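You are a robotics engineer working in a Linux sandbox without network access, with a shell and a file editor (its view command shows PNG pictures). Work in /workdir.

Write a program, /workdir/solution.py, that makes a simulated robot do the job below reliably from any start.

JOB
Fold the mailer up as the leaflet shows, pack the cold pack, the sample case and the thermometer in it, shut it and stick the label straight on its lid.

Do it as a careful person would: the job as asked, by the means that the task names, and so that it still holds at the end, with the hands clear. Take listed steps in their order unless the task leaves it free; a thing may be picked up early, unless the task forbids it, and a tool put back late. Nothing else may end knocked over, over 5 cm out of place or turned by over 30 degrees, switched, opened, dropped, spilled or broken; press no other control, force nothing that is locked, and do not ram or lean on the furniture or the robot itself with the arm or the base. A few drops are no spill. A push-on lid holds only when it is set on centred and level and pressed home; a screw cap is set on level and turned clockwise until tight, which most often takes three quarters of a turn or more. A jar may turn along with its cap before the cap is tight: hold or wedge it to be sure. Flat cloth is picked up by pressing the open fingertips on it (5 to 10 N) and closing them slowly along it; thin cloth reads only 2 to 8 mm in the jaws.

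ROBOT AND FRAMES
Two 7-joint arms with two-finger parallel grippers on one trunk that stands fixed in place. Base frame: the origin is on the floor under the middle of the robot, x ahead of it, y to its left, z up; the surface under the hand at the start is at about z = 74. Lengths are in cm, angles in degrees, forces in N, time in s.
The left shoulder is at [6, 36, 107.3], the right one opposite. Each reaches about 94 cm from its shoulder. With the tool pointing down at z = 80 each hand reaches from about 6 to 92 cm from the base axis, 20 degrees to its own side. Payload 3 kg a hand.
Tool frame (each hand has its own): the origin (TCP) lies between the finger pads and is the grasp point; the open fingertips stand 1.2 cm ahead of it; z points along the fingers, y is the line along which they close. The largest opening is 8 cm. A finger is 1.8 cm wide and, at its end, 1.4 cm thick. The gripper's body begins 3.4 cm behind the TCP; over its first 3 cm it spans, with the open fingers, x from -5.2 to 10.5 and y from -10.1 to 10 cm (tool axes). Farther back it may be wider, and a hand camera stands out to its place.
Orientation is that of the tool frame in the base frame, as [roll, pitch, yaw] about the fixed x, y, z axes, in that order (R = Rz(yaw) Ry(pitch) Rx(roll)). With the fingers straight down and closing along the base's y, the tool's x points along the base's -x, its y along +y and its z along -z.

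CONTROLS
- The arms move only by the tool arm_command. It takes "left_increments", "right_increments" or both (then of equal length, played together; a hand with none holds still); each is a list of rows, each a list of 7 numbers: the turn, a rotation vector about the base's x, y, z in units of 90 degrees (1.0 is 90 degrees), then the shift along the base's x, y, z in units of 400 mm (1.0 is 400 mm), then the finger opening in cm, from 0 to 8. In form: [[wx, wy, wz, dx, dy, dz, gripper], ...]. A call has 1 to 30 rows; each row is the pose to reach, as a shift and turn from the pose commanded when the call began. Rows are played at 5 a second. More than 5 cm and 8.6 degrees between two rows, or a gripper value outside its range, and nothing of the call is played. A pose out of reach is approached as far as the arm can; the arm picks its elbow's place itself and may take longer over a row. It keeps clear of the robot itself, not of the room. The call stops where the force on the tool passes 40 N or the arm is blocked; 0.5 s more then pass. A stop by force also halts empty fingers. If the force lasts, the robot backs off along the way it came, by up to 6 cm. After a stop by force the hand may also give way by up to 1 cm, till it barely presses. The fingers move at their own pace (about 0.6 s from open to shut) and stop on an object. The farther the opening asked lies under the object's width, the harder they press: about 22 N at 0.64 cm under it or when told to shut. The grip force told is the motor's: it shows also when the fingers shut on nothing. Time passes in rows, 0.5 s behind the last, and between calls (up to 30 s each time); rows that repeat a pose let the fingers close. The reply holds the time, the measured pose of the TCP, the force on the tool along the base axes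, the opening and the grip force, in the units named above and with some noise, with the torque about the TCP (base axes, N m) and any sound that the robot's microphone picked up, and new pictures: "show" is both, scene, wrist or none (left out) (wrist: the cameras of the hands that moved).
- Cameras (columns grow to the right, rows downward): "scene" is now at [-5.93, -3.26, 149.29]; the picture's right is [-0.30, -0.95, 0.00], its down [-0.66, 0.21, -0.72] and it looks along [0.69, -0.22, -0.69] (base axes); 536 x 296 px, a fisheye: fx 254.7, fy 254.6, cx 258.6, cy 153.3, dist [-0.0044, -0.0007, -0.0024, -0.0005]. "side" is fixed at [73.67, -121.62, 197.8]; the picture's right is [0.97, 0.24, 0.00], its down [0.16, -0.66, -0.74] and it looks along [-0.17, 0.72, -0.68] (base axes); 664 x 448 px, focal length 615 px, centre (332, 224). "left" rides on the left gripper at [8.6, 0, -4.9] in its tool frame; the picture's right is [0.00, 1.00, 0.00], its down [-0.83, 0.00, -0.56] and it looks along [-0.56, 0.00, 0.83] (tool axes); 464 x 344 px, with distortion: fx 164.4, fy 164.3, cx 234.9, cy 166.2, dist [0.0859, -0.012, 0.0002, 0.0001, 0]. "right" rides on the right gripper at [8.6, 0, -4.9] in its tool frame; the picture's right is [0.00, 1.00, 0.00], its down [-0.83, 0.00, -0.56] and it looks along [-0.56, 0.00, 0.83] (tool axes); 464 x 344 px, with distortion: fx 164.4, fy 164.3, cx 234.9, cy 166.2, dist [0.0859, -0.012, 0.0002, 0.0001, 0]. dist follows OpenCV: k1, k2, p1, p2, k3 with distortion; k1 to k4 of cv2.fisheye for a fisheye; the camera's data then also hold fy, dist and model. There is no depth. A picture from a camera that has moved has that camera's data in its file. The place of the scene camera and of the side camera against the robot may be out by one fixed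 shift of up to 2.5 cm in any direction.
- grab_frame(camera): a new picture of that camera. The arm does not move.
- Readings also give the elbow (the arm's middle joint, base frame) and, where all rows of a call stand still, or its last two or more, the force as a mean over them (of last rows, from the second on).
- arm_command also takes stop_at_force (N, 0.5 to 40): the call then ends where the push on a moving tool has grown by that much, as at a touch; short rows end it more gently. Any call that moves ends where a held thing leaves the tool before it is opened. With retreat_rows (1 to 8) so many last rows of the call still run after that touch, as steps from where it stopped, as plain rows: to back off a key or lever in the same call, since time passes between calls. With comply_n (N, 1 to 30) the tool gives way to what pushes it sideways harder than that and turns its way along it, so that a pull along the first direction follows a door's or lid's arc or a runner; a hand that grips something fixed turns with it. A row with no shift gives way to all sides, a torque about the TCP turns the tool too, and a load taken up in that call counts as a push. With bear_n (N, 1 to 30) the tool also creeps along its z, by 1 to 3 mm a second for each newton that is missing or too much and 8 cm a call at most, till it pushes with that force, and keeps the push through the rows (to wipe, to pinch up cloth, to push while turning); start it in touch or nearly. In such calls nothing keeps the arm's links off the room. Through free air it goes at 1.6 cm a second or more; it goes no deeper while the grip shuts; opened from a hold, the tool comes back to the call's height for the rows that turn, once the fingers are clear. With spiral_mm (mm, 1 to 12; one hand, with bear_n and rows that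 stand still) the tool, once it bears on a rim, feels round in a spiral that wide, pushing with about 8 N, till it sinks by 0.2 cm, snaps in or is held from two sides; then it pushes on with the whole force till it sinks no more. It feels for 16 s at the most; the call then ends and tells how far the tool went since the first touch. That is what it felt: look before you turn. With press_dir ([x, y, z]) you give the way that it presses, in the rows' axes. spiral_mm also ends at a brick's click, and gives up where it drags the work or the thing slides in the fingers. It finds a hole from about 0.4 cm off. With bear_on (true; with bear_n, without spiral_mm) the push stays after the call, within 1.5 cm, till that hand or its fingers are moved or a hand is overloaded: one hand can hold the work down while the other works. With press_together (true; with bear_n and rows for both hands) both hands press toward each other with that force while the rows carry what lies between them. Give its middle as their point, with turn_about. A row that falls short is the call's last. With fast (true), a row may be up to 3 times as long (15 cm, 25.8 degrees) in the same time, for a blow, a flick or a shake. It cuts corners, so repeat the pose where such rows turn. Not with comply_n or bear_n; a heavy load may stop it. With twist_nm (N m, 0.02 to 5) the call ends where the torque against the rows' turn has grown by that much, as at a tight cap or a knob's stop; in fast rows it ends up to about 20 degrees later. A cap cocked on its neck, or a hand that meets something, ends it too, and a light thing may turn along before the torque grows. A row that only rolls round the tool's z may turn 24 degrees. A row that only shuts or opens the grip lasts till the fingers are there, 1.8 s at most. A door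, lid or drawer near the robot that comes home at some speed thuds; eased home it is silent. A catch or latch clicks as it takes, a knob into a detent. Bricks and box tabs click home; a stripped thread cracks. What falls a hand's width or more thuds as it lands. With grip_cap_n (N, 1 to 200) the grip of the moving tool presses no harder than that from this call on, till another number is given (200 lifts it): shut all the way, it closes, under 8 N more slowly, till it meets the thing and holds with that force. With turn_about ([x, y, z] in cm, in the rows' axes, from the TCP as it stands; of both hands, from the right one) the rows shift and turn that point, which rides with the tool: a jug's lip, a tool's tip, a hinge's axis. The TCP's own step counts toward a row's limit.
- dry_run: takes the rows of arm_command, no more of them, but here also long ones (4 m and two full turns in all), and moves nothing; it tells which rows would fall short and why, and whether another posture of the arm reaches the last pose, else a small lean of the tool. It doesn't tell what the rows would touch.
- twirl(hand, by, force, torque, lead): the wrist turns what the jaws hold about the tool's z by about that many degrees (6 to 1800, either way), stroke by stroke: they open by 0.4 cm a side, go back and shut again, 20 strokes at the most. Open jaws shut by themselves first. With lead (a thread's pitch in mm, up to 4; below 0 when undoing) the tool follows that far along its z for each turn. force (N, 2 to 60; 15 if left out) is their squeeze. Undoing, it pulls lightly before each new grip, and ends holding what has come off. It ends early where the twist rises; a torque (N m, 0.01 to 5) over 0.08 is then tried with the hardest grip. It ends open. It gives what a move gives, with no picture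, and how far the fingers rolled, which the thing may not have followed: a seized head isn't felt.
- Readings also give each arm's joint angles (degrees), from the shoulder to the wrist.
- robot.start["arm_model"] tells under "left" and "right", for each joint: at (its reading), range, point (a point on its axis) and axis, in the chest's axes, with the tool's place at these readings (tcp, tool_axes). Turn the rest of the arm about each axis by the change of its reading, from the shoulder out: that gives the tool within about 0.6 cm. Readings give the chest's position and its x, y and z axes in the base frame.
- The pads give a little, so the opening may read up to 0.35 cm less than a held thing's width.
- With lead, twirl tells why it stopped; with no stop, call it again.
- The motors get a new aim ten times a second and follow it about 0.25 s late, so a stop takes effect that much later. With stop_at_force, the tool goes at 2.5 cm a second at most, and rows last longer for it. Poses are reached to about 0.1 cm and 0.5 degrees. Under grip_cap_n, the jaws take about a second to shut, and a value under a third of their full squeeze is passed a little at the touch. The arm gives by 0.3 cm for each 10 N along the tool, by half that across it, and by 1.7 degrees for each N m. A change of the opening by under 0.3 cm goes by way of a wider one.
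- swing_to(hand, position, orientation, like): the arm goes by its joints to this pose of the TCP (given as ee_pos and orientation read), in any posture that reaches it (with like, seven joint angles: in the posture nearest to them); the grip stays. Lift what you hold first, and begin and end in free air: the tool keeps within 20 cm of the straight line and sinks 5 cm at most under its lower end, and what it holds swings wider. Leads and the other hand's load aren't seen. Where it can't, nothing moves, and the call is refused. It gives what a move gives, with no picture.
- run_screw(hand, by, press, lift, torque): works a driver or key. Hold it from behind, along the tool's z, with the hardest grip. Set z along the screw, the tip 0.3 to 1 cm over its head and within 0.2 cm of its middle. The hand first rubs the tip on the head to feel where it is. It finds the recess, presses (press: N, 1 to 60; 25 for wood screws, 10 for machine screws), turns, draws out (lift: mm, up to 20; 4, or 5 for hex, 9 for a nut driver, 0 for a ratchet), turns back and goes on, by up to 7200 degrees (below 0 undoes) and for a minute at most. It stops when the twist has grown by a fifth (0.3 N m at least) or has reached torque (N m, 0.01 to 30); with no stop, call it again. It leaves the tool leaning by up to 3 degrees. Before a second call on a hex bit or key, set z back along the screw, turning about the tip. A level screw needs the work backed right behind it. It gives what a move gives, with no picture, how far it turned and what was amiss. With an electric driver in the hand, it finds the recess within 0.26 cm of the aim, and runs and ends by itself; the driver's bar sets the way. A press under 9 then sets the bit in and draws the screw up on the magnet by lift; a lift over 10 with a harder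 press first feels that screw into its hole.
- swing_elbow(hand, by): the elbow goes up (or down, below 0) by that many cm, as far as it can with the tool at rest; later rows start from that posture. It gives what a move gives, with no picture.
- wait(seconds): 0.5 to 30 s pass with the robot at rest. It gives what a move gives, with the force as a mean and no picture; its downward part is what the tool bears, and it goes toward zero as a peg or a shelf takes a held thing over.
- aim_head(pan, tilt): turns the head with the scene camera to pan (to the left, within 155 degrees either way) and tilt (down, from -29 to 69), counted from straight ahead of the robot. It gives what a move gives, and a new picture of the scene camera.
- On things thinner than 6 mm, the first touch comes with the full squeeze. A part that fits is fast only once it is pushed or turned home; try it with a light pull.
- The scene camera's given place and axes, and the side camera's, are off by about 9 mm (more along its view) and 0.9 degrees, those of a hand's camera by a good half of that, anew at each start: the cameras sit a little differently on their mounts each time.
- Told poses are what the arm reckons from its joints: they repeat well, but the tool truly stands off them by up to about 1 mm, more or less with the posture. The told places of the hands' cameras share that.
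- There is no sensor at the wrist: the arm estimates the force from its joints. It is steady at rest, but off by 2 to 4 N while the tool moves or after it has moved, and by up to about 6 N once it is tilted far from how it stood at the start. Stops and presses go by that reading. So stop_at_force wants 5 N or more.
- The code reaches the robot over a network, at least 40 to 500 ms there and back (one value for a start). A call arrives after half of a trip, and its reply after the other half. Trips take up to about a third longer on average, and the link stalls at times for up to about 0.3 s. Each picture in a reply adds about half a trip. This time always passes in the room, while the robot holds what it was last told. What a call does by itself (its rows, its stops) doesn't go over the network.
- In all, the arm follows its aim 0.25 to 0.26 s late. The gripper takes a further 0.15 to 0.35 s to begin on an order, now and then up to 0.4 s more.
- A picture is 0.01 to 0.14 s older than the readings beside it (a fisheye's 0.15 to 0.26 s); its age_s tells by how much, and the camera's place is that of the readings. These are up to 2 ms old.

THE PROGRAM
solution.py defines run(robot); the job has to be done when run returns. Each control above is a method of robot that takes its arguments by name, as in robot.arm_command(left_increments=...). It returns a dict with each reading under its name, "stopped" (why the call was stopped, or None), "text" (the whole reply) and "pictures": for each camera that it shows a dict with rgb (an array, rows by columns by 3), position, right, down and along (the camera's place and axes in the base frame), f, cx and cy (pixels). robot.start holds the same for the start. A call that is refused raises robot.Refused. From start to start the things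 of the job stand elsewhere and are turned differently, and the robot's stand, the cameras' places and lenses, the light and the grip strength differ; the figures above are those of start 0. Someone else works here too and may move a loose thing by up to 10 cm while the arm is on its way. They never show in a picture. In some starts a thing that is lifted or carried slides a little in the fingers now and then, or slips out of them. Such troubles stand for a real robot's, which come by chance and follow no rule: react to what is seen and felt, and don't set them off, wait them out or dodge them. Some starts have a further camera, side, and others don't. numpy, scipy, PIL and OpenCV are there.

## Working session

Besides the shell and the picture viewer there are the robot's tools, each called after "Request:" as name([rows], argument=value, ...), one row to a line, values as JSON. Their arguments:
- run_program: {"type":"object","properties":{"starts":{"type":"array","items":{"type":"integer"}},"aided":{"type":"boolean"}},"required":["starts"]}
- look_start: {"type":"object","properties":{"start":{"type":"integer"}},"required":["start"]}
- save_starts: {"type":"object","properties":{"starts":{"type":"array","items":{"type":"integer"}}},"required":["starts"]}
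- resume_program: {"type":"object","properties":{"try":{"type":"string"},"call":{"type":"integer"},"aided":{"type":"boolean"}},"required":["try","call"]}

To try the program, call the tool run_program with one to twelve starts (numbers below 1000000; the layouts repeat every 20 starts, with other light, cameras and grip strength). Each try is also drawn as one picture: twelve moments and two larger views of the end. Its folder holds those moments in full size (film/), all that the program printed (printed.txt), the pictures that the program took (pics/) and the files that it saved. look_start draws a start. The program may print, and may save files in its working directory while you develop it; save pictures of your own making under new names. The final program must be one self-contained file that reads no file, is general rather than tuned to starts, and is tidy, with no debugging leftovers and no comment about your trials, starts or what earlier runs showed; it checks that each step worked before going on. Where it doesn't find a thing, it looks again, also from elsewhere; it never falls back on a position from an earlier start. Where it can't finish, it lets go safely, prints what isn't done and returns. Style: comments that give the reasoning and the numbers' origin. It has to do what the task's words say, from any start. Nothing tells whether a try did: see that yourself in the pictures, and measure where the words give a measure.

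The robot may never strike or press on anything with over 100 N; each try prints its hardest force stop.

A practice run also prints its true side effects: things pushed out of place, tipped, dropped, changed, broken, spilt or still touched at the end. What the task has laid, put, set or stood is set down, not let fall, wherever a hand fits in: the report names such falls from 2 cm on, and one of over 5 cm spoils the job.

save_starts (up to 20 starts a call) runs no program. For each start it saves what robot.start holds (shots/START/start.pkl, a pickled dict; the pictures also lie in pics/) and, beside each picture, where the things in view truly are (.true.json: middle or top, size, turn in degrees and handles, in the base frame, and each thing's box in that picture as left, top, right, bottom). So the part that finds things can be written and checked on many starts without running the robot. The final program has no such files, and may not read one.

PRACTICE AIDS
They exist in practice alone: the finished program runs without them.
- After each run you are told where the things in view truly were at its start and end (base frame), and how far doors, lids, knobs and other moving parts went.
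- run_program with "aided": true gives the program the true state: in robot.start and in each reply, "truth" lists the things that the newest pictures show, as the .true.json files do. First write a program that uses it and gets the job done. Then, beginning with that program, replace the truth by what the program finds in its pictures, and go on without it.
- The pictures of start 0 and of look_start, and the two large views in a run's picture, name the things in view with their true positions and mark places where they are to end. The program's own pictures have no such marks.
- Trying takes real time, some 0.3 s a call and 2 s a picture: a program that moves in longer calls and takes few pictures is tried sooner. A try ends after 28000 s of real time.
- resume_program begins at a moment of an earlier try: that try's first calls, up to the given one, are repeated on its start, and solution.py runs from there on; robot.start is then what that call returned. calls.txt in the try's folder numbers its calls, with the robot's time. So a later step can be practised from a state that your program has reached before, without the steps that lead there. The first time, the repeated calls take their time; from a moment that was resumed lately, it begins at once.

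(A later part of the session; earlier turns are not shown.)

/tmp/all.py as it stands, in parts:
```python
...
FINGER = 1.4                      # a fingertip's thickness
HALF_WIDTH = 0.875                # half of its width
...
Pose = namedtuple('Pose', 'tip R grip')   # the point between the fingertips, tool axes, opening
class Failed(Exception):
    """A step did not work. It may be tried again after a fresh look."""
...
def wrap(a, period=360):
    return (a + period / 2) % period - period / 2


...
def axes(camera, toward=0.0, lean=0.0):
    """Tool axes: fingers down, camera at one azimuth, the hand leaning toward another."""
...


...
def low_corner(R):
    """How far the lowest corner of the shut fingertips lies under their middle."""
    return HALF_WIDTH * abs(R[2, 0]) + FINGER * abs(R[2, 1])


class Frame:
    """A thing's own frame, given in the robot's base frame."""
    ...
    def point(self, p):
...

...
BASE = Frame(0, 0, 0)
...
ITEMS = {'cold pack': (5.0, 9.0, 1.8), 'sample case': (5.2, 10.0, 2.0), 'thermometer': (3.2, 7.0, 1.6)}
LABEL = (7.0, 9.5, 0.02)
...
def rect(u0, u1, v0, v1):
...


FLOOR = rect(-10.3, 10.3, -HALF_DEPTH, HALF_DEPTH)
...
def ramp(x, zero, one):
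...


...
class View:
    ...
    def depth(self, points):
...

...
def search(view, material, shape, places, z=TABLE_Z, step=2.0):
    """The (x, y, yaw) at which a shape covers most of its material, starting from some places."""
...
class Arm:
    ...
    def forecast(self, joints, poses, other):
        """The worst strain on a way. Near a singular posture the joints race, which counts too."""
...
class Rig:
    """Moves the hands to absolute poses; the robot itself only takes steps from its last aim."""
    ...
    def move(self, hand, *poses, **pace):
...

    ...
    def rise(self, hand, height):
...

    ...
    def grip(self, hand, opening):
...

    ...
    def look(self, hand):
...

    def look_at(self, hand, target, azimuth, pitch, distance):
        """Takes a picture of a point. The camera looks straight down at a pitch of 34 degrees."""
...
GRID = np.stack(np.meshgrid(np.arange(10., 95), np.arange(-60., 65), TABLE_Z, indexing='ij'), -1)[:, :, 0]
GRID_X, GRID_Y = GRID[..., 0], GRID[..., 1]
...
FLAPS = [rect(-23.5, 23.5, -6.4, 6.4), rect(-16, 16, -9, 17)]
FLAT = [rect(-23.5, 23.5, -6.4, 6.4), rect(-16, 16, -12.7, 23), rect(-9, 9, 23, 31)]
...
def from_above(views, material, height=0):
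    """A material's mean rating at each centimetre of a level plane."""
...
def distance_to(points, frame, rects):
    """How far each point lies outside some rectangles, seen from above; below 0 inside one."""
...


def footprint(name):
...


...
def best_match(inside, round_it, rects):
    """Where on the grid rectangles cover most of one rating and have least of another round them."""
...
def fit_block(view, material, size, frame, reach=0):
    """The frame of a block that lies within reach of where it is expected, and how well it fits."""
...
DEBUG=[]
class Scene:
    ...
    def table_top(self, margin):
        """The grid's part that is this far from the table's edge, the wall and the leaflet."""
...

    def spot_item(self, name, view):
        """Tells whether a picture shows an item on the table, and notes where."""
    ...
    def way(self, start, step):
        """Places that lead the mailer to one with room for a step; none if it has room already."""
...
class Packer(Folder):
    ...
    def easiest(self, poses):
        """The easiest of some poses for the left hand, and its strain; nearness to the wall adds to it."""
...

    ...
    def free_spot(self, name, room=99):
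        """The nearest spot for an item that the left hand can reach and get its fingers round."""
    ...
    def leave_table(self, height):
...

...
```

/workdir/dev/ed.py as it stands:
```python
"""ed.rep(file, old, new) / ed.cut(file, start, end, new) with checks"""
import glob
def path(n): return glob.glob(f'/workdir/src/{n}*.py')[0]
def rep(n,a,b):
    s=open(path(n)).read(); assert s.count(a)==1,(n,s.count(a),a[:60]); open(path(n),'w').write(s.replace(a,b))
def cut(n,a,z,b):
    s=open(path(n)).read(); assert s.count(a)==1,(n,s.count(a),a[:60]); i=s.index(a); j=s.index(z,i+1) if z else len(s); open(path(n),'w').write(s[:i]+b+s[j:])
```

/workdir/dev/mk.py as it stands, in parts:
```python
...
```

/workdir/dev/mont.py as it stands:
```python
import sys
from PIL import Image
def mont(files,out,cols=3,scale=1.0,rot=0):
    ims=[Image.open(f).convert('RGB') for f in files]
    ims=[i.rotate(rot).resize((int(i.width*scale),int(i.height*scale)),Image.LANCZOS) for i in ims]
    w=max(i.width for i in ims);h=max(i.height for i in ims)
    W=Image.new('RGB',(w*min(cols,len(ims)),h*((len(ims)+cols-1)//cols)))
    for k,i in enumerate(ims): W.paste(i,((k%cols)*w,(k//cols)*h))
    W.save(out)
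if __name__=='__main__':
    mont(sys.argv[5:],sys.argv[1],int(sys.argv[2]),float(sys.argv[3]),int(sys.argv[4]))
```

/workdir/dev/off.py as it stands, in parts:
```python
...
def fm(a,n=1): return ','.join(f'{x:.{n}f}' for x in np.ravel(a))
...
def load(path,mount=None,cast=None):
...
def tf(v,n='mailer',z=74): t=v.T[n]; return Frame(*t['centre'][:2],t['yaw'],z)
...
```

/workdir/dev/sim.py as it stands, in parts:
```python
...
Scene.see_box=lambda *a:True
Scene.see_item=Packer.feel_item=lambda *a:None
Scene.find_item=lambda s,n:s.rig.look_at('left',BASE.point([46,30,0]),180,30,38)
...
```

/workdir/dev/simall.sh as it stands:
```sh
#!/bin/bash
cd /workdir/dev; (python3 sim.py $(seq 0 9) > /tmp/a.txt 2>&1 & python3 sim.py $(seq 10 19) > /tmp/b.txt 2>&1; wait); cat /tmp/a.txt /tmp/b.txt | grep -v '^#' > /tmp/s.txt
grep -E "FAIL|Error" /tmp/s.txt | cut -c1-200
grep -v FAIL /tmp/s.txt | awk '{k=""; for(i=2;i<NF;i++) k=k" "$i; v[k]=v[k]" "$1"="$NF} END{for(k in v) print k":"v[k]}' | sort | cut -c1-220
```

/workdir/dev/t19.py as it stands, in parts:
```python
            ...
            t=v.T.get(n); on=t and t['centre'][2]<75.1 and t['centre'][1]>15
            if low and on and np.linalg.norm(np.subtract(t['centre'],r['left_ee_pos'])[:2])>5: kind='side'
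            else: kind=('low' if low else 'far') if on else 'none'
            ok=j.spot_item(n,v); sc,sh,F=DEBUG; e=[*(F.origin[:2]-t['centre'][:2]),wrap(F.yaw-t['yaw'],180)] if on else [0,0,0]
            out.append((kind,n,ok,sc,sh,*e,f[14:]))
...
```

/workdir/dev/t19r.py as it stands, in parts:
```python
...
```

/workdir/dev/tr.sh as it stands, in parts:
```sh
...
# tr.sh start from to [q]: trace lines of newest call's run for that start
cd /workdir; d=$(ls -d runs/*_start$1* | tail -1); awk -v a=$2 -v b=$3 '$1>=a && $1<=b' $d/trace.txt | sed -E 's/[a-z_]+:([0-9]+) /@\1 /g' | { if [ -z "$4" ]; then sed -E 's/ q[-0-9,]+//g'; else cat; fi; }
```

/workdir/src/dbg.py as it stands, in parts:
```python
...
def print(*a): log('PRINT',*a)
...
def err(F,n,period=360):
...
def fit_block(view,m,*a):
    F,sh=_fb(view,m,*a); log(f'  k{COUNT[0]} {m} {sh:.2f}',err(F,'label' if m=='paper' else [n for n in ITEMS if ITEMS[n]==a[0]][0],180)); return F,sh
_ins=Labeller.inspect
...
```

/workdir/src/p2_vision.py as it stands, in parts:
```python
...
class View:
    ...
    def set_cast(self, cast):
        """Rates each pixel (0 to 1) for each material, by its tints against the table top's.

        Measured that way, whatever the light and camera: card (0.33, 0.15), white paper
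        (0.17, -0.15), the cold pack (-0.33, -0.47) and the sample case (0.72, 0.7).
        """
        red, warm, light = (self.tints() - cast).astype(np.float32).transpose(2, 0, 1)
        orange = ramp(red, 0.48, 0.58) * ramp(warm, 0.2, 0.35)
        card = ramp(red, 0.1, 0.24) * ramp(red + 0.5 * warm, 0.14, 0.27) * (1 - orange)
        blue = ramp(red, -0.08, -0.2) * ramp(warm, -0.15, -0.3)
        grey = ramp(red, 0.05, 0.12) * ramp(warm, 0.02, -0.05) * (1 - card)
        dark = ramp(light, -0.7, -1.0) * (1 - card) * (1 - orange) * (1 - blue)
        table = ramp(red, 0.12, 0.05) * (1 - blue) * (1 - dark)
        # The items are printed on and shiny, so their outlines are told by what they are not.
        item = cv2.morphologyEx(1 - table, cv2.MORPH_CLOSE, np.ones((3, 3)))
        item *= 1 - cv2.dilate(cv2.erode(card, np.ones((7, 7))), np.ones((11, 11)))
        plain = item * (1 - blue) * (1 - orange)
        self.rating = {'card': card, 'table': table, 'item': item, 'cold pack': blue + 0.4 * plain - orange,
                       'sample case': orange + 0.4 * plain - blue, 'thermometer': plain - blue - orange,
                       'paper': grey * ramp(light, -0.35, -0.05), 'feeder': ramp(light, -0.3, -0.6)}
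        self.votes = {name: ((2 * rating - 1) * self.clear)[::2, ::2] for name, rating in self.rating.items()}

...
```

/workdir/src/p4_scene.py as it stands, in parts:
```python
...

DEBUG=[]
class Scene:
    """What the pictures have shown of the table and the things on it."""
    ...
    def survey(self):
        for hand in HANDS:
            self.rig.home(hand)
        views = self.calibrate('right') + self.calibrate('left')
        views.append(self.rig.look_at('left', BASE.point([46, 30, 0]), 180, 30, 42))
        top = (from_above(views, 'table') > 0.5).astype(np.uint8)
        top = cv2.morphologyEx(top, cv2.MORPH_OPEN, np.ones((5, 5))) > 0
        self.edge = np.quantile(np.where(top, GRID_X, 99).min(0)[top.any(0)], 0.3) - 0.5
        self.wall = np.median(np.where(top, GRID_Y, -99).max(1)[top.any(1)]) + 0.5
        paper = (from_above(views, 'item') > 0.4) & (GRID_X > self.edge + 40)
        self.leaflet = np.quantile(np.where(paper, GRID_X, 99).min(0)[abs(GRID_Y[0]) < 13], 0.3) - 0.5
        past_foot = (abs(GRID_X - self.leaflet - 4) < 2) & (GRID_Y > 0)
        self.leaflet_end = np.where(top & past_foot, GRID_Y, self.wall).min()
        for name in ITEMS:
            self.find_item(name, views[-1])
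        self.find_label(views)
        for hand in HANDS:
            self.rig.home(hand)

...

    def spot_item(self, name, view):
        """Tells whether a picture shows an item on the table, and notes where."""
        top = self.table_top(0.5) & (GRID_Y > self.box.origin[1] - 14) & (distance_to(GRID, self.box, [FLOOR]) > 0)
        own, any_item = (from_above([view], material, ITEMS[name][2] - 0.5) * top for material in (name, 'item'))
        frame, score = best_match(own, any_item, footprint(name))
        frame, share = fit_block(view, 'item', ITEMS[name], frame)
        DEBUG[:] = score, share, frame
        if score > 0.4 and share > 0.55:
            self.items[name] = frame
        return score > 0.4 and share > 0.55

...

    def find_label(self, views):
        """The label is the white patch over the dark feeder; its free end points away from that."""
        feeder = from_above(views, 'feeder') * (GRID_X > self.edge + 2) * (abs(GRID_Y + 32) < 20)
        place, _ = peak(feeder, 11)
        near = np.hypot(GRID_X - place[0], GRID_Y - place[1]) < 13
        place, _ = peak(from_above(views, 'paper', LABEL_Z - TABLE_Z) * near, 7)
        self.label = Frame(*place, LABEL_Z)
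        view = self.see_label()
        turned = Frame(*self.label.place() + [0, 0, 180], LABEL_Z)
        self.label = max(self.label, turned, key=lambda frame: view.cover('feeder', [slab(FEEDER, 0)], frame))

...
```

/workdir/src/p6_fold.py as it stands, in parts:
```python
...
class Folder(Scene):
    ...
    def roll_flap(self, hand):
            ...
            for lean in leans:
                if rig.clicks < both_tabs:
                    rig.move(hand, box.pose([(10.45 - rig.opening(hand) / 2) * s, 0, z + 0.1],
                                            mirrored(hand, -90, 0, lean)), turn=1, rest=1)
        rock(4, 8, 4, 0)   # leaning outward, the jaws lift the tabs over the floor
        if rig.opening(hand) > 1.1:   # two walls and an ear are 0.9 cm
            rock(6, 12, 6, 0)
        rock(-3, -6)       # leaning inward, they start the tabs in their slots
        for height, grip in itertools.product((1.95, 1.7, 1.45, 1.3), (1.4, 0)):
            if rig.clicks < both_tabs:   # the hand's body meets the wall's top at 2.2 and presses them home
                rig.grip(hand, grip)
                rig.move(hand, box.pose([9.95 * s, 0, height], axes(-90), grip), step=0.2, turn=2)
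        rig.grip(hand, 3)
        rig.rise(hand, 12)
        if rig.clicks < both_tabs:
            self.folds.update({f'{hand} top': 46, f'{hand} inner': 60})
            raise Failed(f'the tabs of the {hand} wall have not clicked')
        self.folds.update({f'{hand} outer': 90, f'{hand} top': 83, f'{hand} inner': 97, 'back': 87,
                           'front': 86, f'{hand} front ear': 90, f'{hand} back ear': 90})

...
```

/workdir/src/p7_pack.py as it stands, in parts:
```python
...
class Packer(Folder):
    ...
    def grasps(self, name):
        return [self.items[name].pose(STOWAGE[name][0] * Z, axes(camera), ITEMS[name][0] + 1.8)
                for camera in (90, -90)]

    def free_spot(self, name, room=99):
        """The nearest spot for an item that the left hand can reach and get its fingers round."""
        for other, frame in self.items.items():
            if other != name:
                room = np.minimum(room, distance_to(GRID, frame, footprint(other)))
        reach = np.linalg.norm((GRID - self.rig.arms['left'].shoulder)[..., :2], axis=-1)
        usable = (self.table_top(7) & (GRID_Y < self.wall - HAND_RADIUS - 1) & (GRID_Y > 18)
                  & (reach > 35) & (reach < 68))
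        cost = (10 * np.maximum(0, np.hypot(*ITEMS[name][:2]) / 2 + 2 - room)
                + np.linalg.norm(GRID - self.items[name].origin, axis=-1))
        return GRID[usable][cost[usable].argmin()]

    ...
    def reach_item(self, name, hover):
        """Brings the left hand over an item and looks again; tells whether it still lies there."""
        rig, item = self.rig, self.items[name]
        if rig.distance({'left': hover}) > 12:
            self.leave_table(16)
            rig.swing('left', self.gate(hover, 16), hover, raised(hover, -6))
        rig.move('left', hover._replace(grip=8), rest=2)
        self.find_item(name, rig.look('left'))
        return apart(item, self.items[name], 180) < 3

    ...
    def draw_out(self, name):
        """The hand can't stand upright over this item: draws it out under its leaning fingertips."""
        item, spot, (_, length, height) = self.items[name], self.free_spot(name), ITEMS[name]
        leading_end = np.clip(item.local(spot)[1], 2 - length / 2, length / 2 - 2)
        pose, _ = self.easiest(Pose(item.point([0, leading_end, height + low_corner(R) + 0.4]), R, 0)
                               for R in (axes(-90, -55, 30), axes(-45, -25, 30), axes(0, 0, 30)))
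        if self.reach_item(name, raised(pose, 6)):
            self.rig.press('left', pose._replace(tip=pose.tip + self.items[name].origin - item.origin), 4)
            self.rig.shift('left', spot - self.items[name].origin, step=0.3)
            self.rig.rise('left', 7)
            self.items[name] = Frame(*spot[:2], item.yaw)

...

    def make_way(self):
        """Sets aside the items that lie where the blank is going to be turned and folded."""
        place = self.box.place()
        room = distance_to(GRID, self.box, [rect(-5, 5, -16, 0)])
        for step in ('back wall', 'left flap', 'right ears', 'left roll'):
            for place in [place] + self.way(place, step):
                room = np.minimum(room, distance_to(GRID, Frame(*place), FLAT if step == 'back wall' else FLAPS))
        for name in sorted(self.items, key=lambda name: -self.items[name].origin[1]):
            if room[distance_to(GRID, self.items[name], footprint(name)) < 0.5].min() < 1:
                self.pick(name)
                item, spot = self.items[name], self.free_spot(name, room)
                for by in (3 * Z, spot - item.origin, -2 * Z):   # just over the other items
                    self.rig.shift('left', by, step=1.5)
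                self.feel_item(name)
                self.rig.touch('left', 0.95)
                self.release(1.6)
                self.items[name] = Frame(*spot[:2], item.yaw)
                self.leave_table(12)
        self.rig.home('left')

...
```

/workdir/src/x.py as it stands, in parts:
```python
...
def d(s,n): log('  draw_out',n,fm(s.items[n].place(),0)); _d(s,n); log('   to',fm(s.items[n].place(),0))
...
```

View /workdir/pics/m.png

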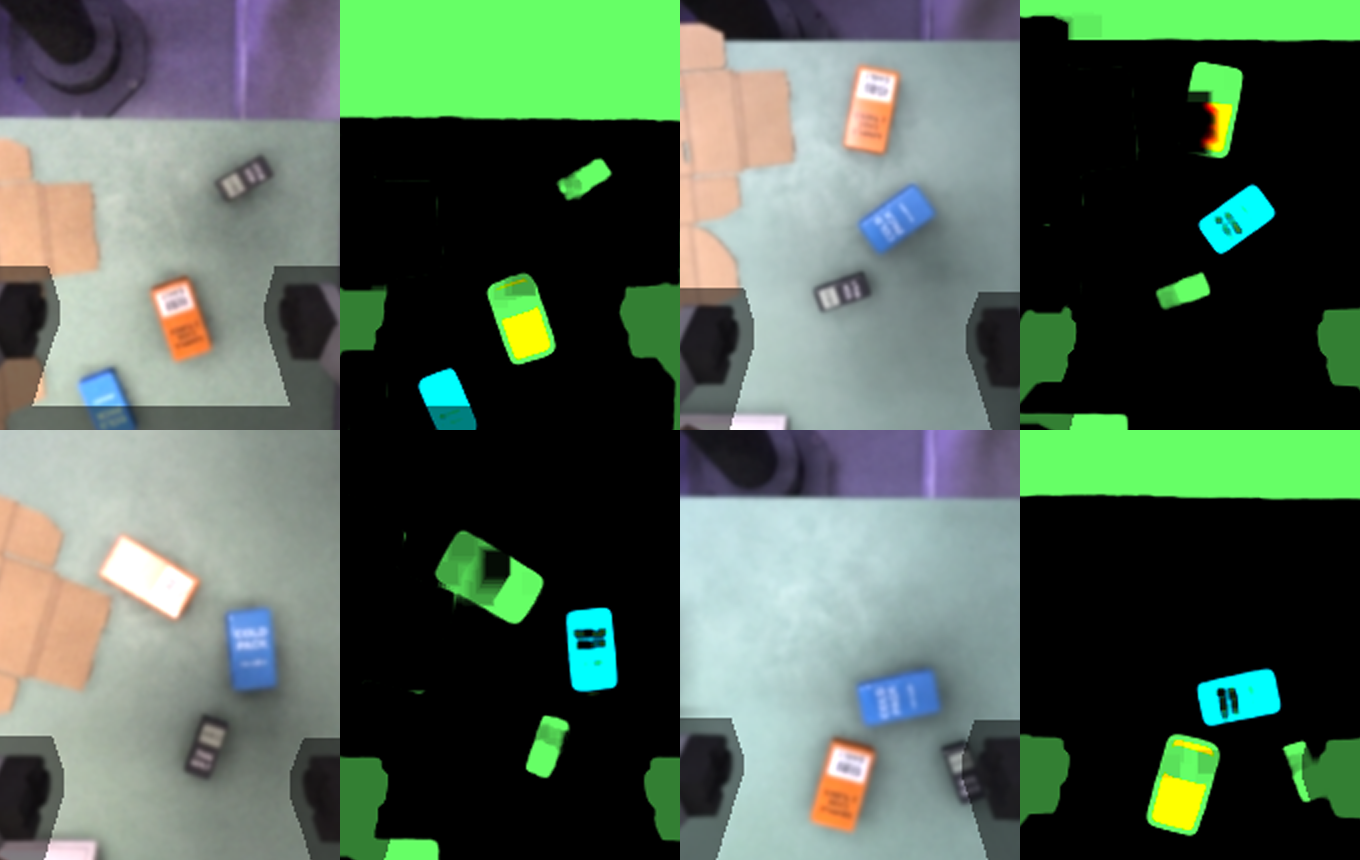

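```bash
cd /workdir/dev; cat > e.py <<'EOF'
from ed import *
cut('p4',"    def spot_item(self","    def find_label",'''    def spot_item(self, name, view, where=True):
        """Tells whether a picture shows an item on some part of the table, and notes its place."""
        where &= self.table_top(0.5) & (GRID_Y > self.box.origin[1] - 14)
        where &= distance_to(GRID, self.box, [FLOOR]) > 0
        own, any_item = (from_above([view], kind, ITEMS[name][2] - 0.5) * where for kind in (name, 'item'))
        frame, score = best_match(own * (self.room_for(name) > 0), any_item, footprint(name))
        frame, share = fit_block(view, 'item', ITEMS[name], frame)
        DEBUG[:] = score, share, frame
        found = score > 0.33 and share > 0.55
        if found:
            self.items[name] = frame
        return found

    def room_for(self, name):
        """How far each point of the grid is from the other items."""
        return np.min([distance_to(GRID, frame, footprint(other))
                       for other, frame in self.items.items() if other != name] or [99], 0)

    def find_item(self, name):
        """Looks for an item from one place after another: glare or the fingers may hide it."""
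        for spot in ((46, 30), (60, 38), (44, 16), (64, 22), (46, 0)):
            if self.spot_item(name, self.rig.look_at('left', BASE.point([*spot, 0]), 180, 30, 38)):
                return
        raise Failed(f'the {name} is not in sight')

''')
rep('p4',"            self.find_item(name, views[-1])","            if not self.spot_item(name, views[-1]):\n                self.find_item(name)")
rep('p7',"""        self.find_item(name, rig.look('left'))
""","""        if not self.spot_item(name, rig.look('left'), distance_to(GRID, item, footprint(name)) < 5):
            self.leave_table(16)
            self.find_item(name)
            return False
""")
rep('p7',"""        for other, frame in self.items.items():
            if other != name:
                room = np.minimum(room, distance_to(GRID, frame, footprint(other)))
""","""        room = np.minimum(self.room_for(name), self.clearance())
""")
rep('p7',"def free_spot(self, name, room=99):","def free_spot(self, name):")
cut('p7',"    def make_way(self","        for name in sorted(self.items",'''    def clearance(self):
        """How far each point of the grid is from where the mailer is, or is going to be folded."""
        if self.folds['right outer'] > 45:
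            return distance_to(GRID, self.box, [rect(-19, 19, -7, 8)])   # with room for a hand's body
        place, room = self.box.place(), distance_to(GRID, self.box, [rect(-5, 5, -16, 0)])
        for step in ('back wall', 'left flap', 'right ears', 'left roll'):
            for place in [place] + self.way(place, step):
                room = np.minimum(room, distance_to(GRID, Frame(*place), FLAT if step == 'back wall' else FLAPS))
        return room

    def make_way(self):
        """Sets aside the items that lie where the blank is going to be turned and folded."""
        room = self.clearance()
''')
rep('p7',"self.free_spot(name, room)","self.free_spot(name)")
rep('p7',"""        pose, _ = self.easiest(Pose(item.point([0, leading_end, height + low_corner(R) + 0.4]), R, 0)
                               for R in""","""        contact = item.point([0, leading_end, height + 0.4])
        pose, _ = self.easiest(Pose(contact + R @ (np.sign(R[2].round(2)) * [HALF_WIDTH, FINGER, 0]), R, 0)
                               for R in""")
rep('p2',"""'thermometer': plain - blue - orange,
                       'paper': grey * ramp(light, -0.35, -0.05), 'feeder': ramp(light, -0.3, -0.6)}""","""'feeder': ramp(light, -0.3, -0.6),
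                       'thermometer': plain * ramp(light, 0.4, -0.3) - blue - orange,
                       'paper': np.maximum(grey * ramp(light, -0.35, -0.05), burnt)}""")
rep('p2',"        table = ramp(red, 0.12, 0.05) * (1 - blue) * (1 - dark)\n","""        burnt = ramp(self.rgb.min(2), 232, 244) * ramp(light, 0.1, 0.2)   # overexposed white has no tint
        table = ramp(red, 0.12, 0.05) * (1 - blue) * (1 - dark) * (1 - burnt)
""")
rep('dbg',"{sh:.2f}',err(F","{sh:.2f}',err(F")
EOF
python3 e.py; sed -i "s/ok=j.spot_item(n,v);/ok=j.spot_item(n,v,distance_to(GRID,tf(v,n),footprint(n))<5) if kind=='low' else j.spot_item(n,v);/; s/kind='side'/continue/" t19.py; (python3 t19.py 0 & python3 t19.py 1; wait); python3 t19r.py; cat > v.py <<'EOF'
from off import *
for f in sorted(glob.glob('/workdir/runs/0[5-9]*/k01[0-4].pkl')):
    r=pickle.load(open(f,'rb'))
    if r['hand']!='right' or r['right_ee_pos'][1]>-20: continue
    v=load(f)
    if 'label' not in v.T or v.depth(tf(v,'label',81.5).origin)>30: continue
    T=tf(v,'label',81.5); F,sh=fit_block(v,'paper',LABEL,Frame(*T.place()+[2,1,30],81.5),4)
    print(f[14:-4],f'{sh:.2f}',fm([*(F.origin-T.origin)[:2],wrap(F.yaw-T.yaw,180)]),int(np.exp(v.rig.cast['right'][2])),end=' | ')
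EOF
python3 v.py
```

```text
far c 56 ok 51 score [0.28 0.43 0.76 0.84] share [0.   0.69 1.   1.  ] err [0.3 0.7 9. ]
      [ 0.    0.52  0.4  -1.75 -2.82 70.7 ] 059_start29/k009.pkl
      [ 0.    0.29  0.   -3.6  -2.5  68.  ] 055_start29/k036.pkl
      [ 1.    0.56  0.88 -0.17  0.15  9.02] 066_start29/k009.pkl
      [ 0.    0.29  0.7   0.21 -0.17  3.39] 072_start27/k012.pkl
far s 59 ok 57 score [0.2  0.39 0.61 0.68] share [0.5  0.72 1.   1.  ] err [0.4 0.3 3.8]
      [ 0.    0.2   0.73  0.02 -0.11  0.39] 074_start16/k021.pkl
      [  0.     0.53   0.5    1.99  -0.59 -78.75] 074_start27/k012.pkl
far t 61 ok 51 score [0.09 0.28 0.54 0.69] share [0.   0.62 0.86 1.  ] err [ 0.4  0.4 11. ]
      [ 0.    0.21  0.65  0.12  0.34 -2.42] 059_start24/k009.pkl
      [ 0.    0.21  0.65  0.11  0.3  -2.47] 060_start24/k009.pkl
      [ 0.    0.09  0.5  -0.15 -0.02 10.55] 072_start23/k009.pkl
      [  1.     0.56   0.82  -0.2    0.31 -10.92] 072_start34/k009.pkl
low c 20 ok 20 score [0.64 0.66 0.7  0.79] share [0.72 0.77 0.82 0.99] err [0.4 0.5 3.4]
low s 16 ok 16 score [0.48 0.55 0.64 0.71] share [0.82 0.87 0.99 1.  ] err [0.4 0.2 1.4]
low t 23 ok 23 score [0.62 0.66 0.71 0.81] share [0.61 0.74 0.87 0.95] err [0.9 0.6 5.3]
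      [ 1.    0.75  0.61 -0.81  0.4   5.27] 074_start16/k013.pkl
      [ 1.    0.77  0.63 -0.87  0.23  0.75] 074_start16/k015.pkl
none c 9 ok 0 score [0.01 0.01 0.04 0.12] share [0.   0.   0.34 0.72] err 
none s 3 ok 0 score [0.03 0.03 0.04 0.05] share [0.   0.04 0.2  0.31] err 
059_start22/k010 0.95 -0.1,0.1,-0.5 120 | 059_start24/k010 0.94 -0.0,0.1,0.4 105 | 059_start25/k010 0.93 -0.0,-0.0,-0.3 138 | 059_start25/k011 0.95 -0.0,-0.1,-0.4 138 | 059_start29/k010 0.96 -0.0,-0.1,0.0 128 | 060_start22/k010 0.95 -0.1,0.1,-0.4 120 | 060_start24/k010 0.94 0.0,0.1,0.5 104 | 060_start25/k010 0.93 0.1,-0.0,-0.2 138 | 060_start25/k011 0.95 0.1,-0.0,0.1 138 | 060_start29/k010 0.97 -0.0,-0.1,-0.0 128 | 066_start20/k010 0.99 -0.1,0.0,-0.5 112 | 066_start24/k010 0.94 -0.0,0.1,0.6 103 | 066_start25/k010 0.93 -0.0,-0.1,-0.3 138 | 066_start25/k011 0.95 0.0,-0.1,-0.3 138 | 066_start29/k010 0.96 -0.0,-0.1,-0.0 127 | 072_start20/k010 0.99 -0.1,0.1,-0.5 112 | 072_start23/k010 0.95 0.1,0.0,-0.0 132 | 072_start27/k014 0.97 -0.0,0.1,0.0 115 | 072_start28/k010 0.95 0.1,0.2,0.2 137 | 072_start28/k011 0.97 0.0,0.2,0.1 137 | 072_start29/k010 0.97 -0.0,-0.1,-0.0 126 | 072_start34/k010 0.95 0.0,-0.1,0.3 109 | 074_start12/k010 0.96 0.0,0.0,-0.0 176 | 074_start12/k011 1.00 0.0,-0.0,0.3 176 | 074_start16/k010 0.95 0.1,-0.1,-0.0 111 | 074_start27/k014 0.97 -0.0,0.1,-0.0 115 | 
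```

```bash
cd /workdir/dev; cat > e.py <<'EOF'
from ed import *
rep('p4',"        DEBUG[:] = score, share, frame\n","")
rep('p4',"DEBUG=[]\n","")
rep('p7',"ITEMS[name][0] + 1.8)","ITEMS[name][0] + 2.2)")
EOF
python3 e.py; cd ..; sed -n '20,72p' runs/072_start28/log.txt | cut -c1-190; awk '$1>=236 && $1<=259' runs/072_start28/trace.txt | sed -E 's/[a-z_]+:([0-9]+) /@\1 /g; s/ q[-0-9,]+//g'; python3 dev/mont.py pics/m.png 2 1.3 0 runs/072_start28/fail261_left.png runs/072_start28/fail262_right.png runs/072_start28/fail304_left.png runs/072_start28/fail260_scene.png
```

```text
  k20l 0.96 43,3,-90 err 0.0,-0.2,0.1 F=80/80 B=55/54
== 4 fold the left ears call 150 t=253
  k21l 0.99 47,-2,-90 err -0.0,-0.2,0.3
   TEXT 159 fold_left_ears:1265 fold_ears:1200 the left forearm leant on something, up to 78 N | stopped in row 10 (left hand): the arm was blocked (forearm on something outside); the comman
   ELBOW 159 fold_left_ears:1265 fold_ears:1200 27,45,131
FAIL Failed('the arm stopped: stopped in row 10 (left hand): the arm was blocked (forearm on something outside); the commanded pose is now the measured one') fold_left_ears:1265 fold_ears:12
  truth BW=55 FW=70 LFE=87 [47.1, -1.7, 74.2] -90.0
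PRINT Could not fold the left ears: the arm stopped: stopped in row 10 (left hand): the arm was blocked (forearm on something outside); the commanded pose is now the measured one.
   TEXT 164 back_off:1664 left hand out of reach, approached as far as the arm can: row 2 (row 2: joint 6, 7 at its end (1 is at the shoulder); short by 0.8 cm and 0.0 degrees) | the left fo
   ELBOW 164 back_off:1664 27,45,131
   TEXT 165 back_off:1660 let_go:1050 the left forearm leant on something, up to 5 N
   ELBOW 165 back_off:1660 let_go:1050 27,45,131
   TEXT 166 back_off:1660 let_go:1051 the left forearm leant on something, up to 21 N
   ELBOW 166 back_off:1660 let_go:1051 27,45,131
   TEXT 167 back_off:1660 let_go:1052 the left forearm leant on something, up to 21 N
   ELBOW 167 back_off:1660 let_go:1052 27,45,131
   TEXT 168 back_off:1660 let_go:1052 the left forearm leant on something, up to 22 N
   ELBOW 168 back_off:1660 let_go:1052 27,45,131
   TEXT 169 back_off:1660 let_go:1052 the left forearm leant on something, up to 7 N
   ELBOW 169 back_off:1660 let_go:1052 27,45,131
   TEXT 170 back_off:1665 the left forearm leant on something, up to 22 N
   ELBOW 170 back_off:1665 27,45,131
   TEXT 171 back_off:1666 the left forearm leant on something, up to 12 N
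   ELBOW 171 back_off:1666 27,45,131
   TEXT 172 back_off:1666 the left forearm leant on something, up to 15 N
   ELBOW 172 back_off:1666 27,45,131
== 4 fold the left ears call 172 t=292
   TEXT 173 hold_for:1072 take_front:1023 the left forearm leant on something, up to 18 N
   ELBOW 173 hold_for:1072 take_front:1023 27,45,131
   TEXT 174 approach:1001 watch:981 the left forearm leant on something, up to 10 N
  k22l 0.92 47,-2,-90 err -0.0,-0.1,0.3 F=64/62 LFE=-0/87
  k23l 0.90 47,-2,-90 err 0.0,-0.2,0.4
  k24l 0.90 47,-2,-89 err 0.1,-0.2,-0.2 F=68/68
  k25l 1.00 47,-2,-89 err 0.1,-0.1,0.5 B=52/50 LFE=90/90 LBE=90/88
== 5 raise the left flap call 193 t=338
  k26l 1.00 47,-2,-89 err 0.1,-0.1,0.5
  k27l 0.99 47,-2,-90 err 0.0,-0.1,0.5 F=80/80 LO=43
== 6 bend the right ears call 203 t=359
  k28r 0.94 44,14,-90 err -0.0,0.2,-0.1 B=56/57 LO=43/42
  k29r 0.95 44,14,-90 err -0.0,0.1,-0.4 F=71/71 RFE=67/65 RBE=67
== 7 lock the left side call 228 t=411
  k30r 0.96 47,-2,-90 err -0.1,0.2,-0.4
  k31l 0.96 47,-2,-90 err 0.1,-0.1,-0.1 F=98/92 B=91/91 LO=42 RBE=67/67
   TEXT 259 lock_left_side:1287 roll_flap:1253 stopped in row 1 (left hand): the force on the tool passed its limit at 40 N (the readings are from after the stop); the commanded pose is now 
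FAIL Failed('the arm stopped: stopped in row 1 (left hand): the force on the tool passed its limit at 40 N (the readings are from after the stop); the commanded pose is now the measured one'
  truth BW=84 FW=84 LBE=90 LFE=90 LIW=110 LOW=90 LWT=70 RBE=68 RFE=65 [47.2, -2.0, 74.2] -90.0
PRINT Could not lock the left side: the arm stopped: stopped in row 1 (left hand): the force on the tool passed its limit at 40 N (the readings are from after the stop); the commanded pose i
== 7 lock the left side call 275 t=494
  k32r 0.97 47,-1,-90 err -0.0,0.2,-0.3 F=62/62 LFE=88/85 LO=0/50 LT=4/47 LI=-1/56
  k33r 0.95 47,-1,-90 err -0.0,0.2,-0.3 B=64/63
  k34r 0.96 47,-1,-91 err -0.1,0.1,-0.6 F=68/68
  k35l 0.82 47,-1,-90 err -0.5,-0.1,0.7 F=90/62 B=90/92 LO=-0 RFE=66/59
  k36l 0.67 47,-1,-90 err -0.5,-0.1,0.7 F=90/62 B=90/92 LO=-0
236 @1282 l:40.71,5.17,78.96 f0,1,-1 o0.27 r:47.10,-14.39,80.46 f2,-1,2 o1.22
237 @1283 l:40.73,5.16,78.98 f1,1,-1 o0.27 r:47.09,-14.44,80.32 f2,-2,9 o1.19
238 @1284 @1050 l:40.72,5.16,78.99 f1,1,-1 o3.98 r:47.11,-14.49,80.28 f1,-4,10 o1.17
239 @1284 @1051 l:40.71,5.99,84.93 f1,2,-0 o3.98 r:47.10,-14.48,80.24 f2,-3,9 o1.17
240 @1284 @1052 l:40.63,5.99,87.30 f1,3,0 o3.98 r:47.10,-14.49,80.24 f2,-4,9 o1.17
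241 @1284 @1052 l:40.65,5.97,91.31 f0,1,-2 o3.98 r:47.10,-14.50,80.23 f1,-4,8 o1.17
242 @994 @981 l:43.62,16.94,99.27 f-1,2,-2 o7.97 r:47.10,-14.49,80.24 f0,-4,10 o1.17
244 @1287 @1230 l:47.21,23.14,81.48 f-2,3,-1 o3.98 r:47.09,-14.48,80.25 f1,-4,10 o1.19
245 @1287 @1231 l:47.23,8.29,82.87 f-1,9,0 o3.94 r:47.02,-14.55,80.24 f-1,-4,10 o1.21
246 @1287 @1233 l:47.22,8.25,82.90 f-1,8,0 o3.94 r:47.00,-14.46,80.41 f-0,-1,2 o1.22
247 @1287 @1234 l:47.20,6.73,78.53 f0,2,2 o3.17 r:47.04,-14.40,80.51 f1,0,5 o1.24
248 @1287 @1237 l:47.22,7.33,78.65 f1,5,-0 o2.34 r:47.00,-14.40,80.43 f1,-2,2 o1.24
249 @1287 @1239 l:47.23,7.30,78.64 f-0,3,-1 o2.34 r:47.07,-20.31,90.80 f-0,0,1 o1.24
250 @1287 @1240 l:47.21,7.45,78.74 f0,2,2 o1.66 r:47.07,-20.32,90.81 f-0,1,1 o1.24
251 @1287 @1247 l:47.19,7.64,78.80 f-1,3,0 o1.21 r:47.07,-20.31,90.80 f-1,1,0 o1.24
252 @1287 @1247 l:47.20,8.03,78.76 f-1,2,-1 o1.19 r:47.07,-20.32,90.81 f-0,2,-0 o1.24
253 @1287 @1247 l:47.21,7.90,78.76 f-0,2,-1 o1.15 r:47.07,-20.32,90.80 f0,1,-0 o1.24
254 @1287 @1247 l:47.26,7.85,78.80 f-1,3,1 o0.97 r:47.07,-20.32,90.80 f-1,2,-0 o1.24
255 @1287 @1250 l:47.24,7.86,78.81 f-2,3,5 o0.9 r:47.07,-20.32,90.80 f-1,2,0 o1.24
256 @1287 @1250 l:47.27,7.80,78.95 f-0,1,3 o0.94 r:47.07,-20.32,90.81 f-1,2,-0 o1.24
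257 @1287 @1253 l:47.18,7.86,78.75 f-1,1,-1 o1.42 r:47.07,-20.32,90.80 f-1,2,-0 o1.24
258 @1287 @1254 l:47.27,7.91,77.42 f0,0,5 o1.42 r:47.04,-20.34,90.81 f-0,1,0 o1.24
259 @1287 @1253 l:47.27,7.93,77.44 f-0,0,-1 o0.9 r:47.06,-20.33,90.81 f-1,2,0 o1.24
```

View /workdir/pics/m.png

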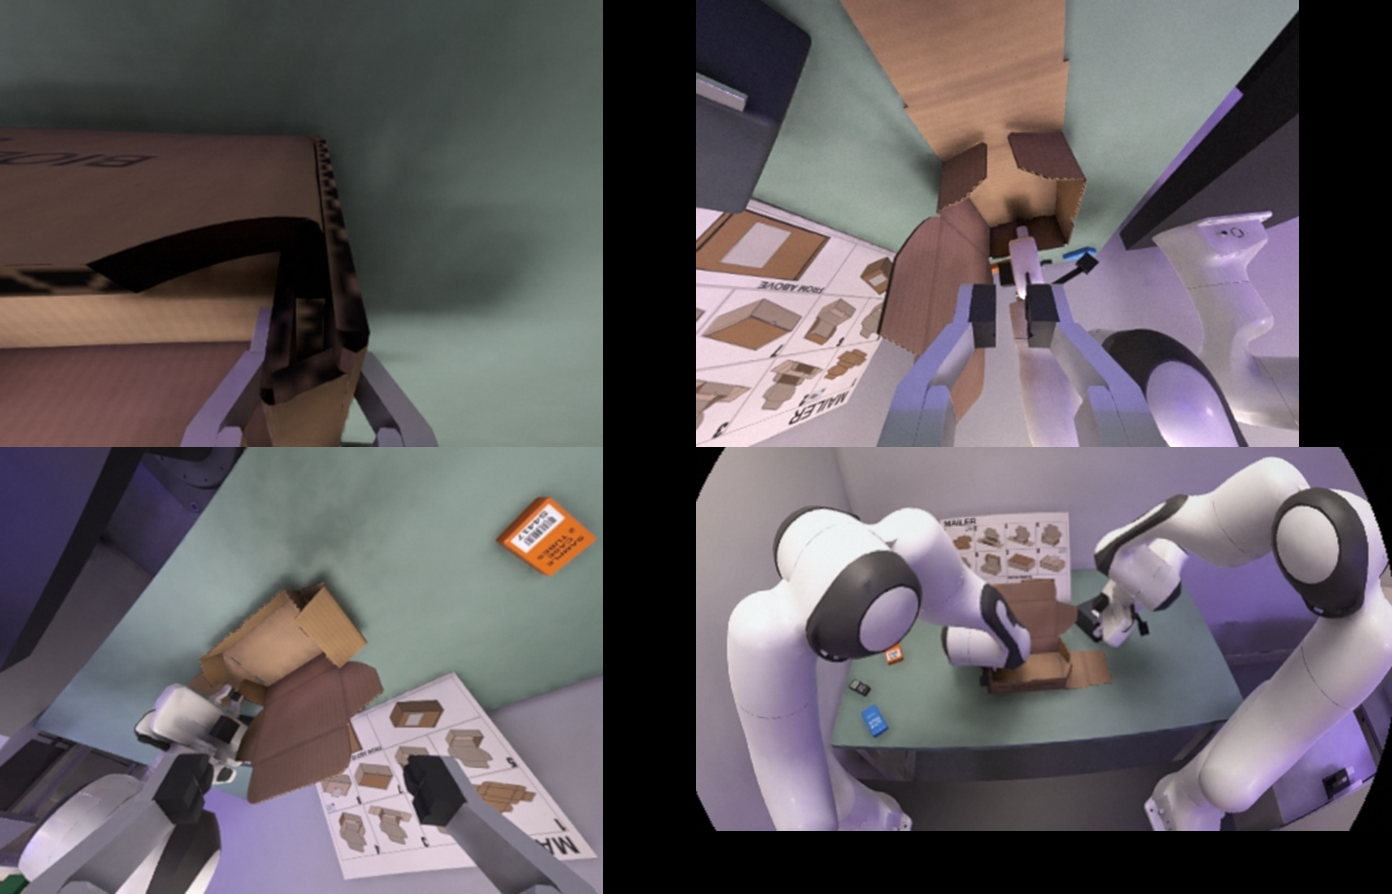

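```bash
cd /workdir; for d in runs/066_* runs/072_*; do grep "click" $d/log.txt | grep roll_flap | while read a n rest; do echo "${d:5} $(echo $rest | cut -c6-10) $(awk -v n=$n '$1>n-7 && $1<=n' $d/trace.txt | grep roll_flap | python3 -c "
import sys,re
h='l' if 'left' in '''$rest'''[:12] else 'r'
print(*[re.search(r'roll_flap:\d\d(\d+)',l)[1]+':'+'/'.join(re.search(' '+h+r':[^,]+,[^,]+,([\d.]+) f[^,]+,[^,]+,(\S+) o(\S+)',l).groups()) for l in sys.stdin])")"; done; done
```

```text
066_start24 left_ 07:78.51/1/1.01 10:78.46/-1/1.4 11:77.35/4/1.4 10:77.33/2/0.91 11:77.33/5/0.91 10:77.36/0/1.44 11:77.31/9/1.44
066_start24 right 97:78.49/1/1.93 04:78.58/1/1.44 04:78.62/5/1.12 04:78.59/2/1.01 04:78.55/1/0.94 07:78.54/1/0.94 07:78.56/0/1.01
072_start27 left_ 53:78.50/-2/1.39 54:77.39/7/1.39 53:77.38/4/0.92 54:77.38/6/0.92 53:77.39/-0/1.39 54:77.32/12/1.39 53:77.33/10/0.92
072_start27 right 37:78.33/-0/2.35 40:78.45/1/1.8 47:78.50/0/1.22 47:78.51/1/1.05 47:78.48/2/0.95 47:78.46/1/0.92 50:78.49/1/0.92
072_start29 left_ 53:78.51/0/1.36 54:77.39/8/1.36 53:77.37/4/0.91 54:77.37/4/0.91 53:77.37/0/1.4 54:77.32/8/1.4 53:77.32/8/0.91
072_start29 right 40:78.51/0/1.82 47:78.60/1/1.23 47:78.62/5/1.05 47:78.60/0/0.94 47:78.58/1/0.91 50:78.63/0/0.94 50:78.65/1/0.98
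072_start34 left_ 50:78.61/2/0.99 53:78.48/-0/1.39 54:77.34/5/1.39 53:77.32/4/0.91 54:77.33/4/0.91 53:77.33/-0/1.43 54:77.28/7/1.43
072_start34 right 37:78.52/1/2.38 40:78.59/2/1.75 47:78.65/4/1.23 47:78.66/3/1.04 47:78.63/3/0.97 47:78.62/1/0.93 50:78.60/1/0.93
```

```bash
cd /workdir/dev; cat > e.py <<'EOF'
from ed import *
cut('p6',"        for height, grip in itertools.product((1.95","        rig.grip(hand, 3)\n        rig.rise(hand, 12)",'''        for height, grip in itertools.product((1.6, 1.45, 1.3, 1.2), (1.3, 0)):
            if rig.clicks < both_tabs:   # the hand's body meets the wall's top at 2.2 and presses them home
                with suppress(Failed):   # a knock is no reason to let the wall spring open
                    rig.grip(hand, grip)
                    rig.move(hand, box.pose([9.95 * s, 0, height], axes(-90), grip), step=0.2, turn=2)
''')
EOF
python3 e.py && ./simall.sh && T=3 ./mk.py
```

```text
AttributeError: 'NoneType' object has no attribute 'project'
AttributeError: 'NoneType' object has no attribute 'project'
 "/tmp/all.py", line 1473, in: File=reach_item File=reach_item
 "/tmp/all.py", line 1502, in: File=pick File=pick
 "/tmp/all.py", line 1547, in: File=make_way File=make_way
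 "/tmp/all.py", line 741, in: File=from_above File=from_above
 "/tmp/all.py", line 864, in: File=spot_item File=<genexpr> File=spot_item File=<genexpr>
 "/workdir/dev/sim.py", line 97, in: File=<module> File=<module>
 'NoneType' object has no attribute: AttributeError:='project' AttributeError:='project'
 (most recent call: Traceback=last): Traceback=last):
 = view.project(GRID + height *: pixels=Z) pixels=Z)
 any_item = (from_above([view], kind, ITEMS[name][2] - 0.5) * where for kind in (name,: own,='item')) own,='item')) own,='item')) own,='item'))
 not self.spot_item(name, rig.look('left'), distance_to(GRID, item, footprint(name)) <: if=5): if=5):
 self.reach_item(name, raised(pose,: elif=6)): elif=6)):
: try:=step(*a) ~~~~^^^^=~~~~^^^^ self.pick(name)=self.pick(name) ~~~~~~~~~^^^^^^=~~~~~~~~~^^^^^^ ~~~~~~~~~~~~~~~^^^^^^^^^^^^^^^^^^^^^^^=~~~~~~~~~~~~~~~^^^^^^^^^^^^^^^^^^^^^^^ ~~~~~~~~~~~~~~^^^^^^^^^^^^^^^^^^^^^^^^^^^^^^
```

```bash
cd /workdir/dev; sed -i 's/^Scene.see_item=Packer.feel_item=lambda \*a:None/Scene.spot_item=Packer.feel_item=lambda *a:True/' sim.py; ./simall.sh | grep -E "FAIL|Error|ELBOW|REACH|wrist|REFUSED"; tail -1 ../solution.py
```

```text
TRIES=3; FIRST=0; LAST_STEP=99; RESUME=None
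```

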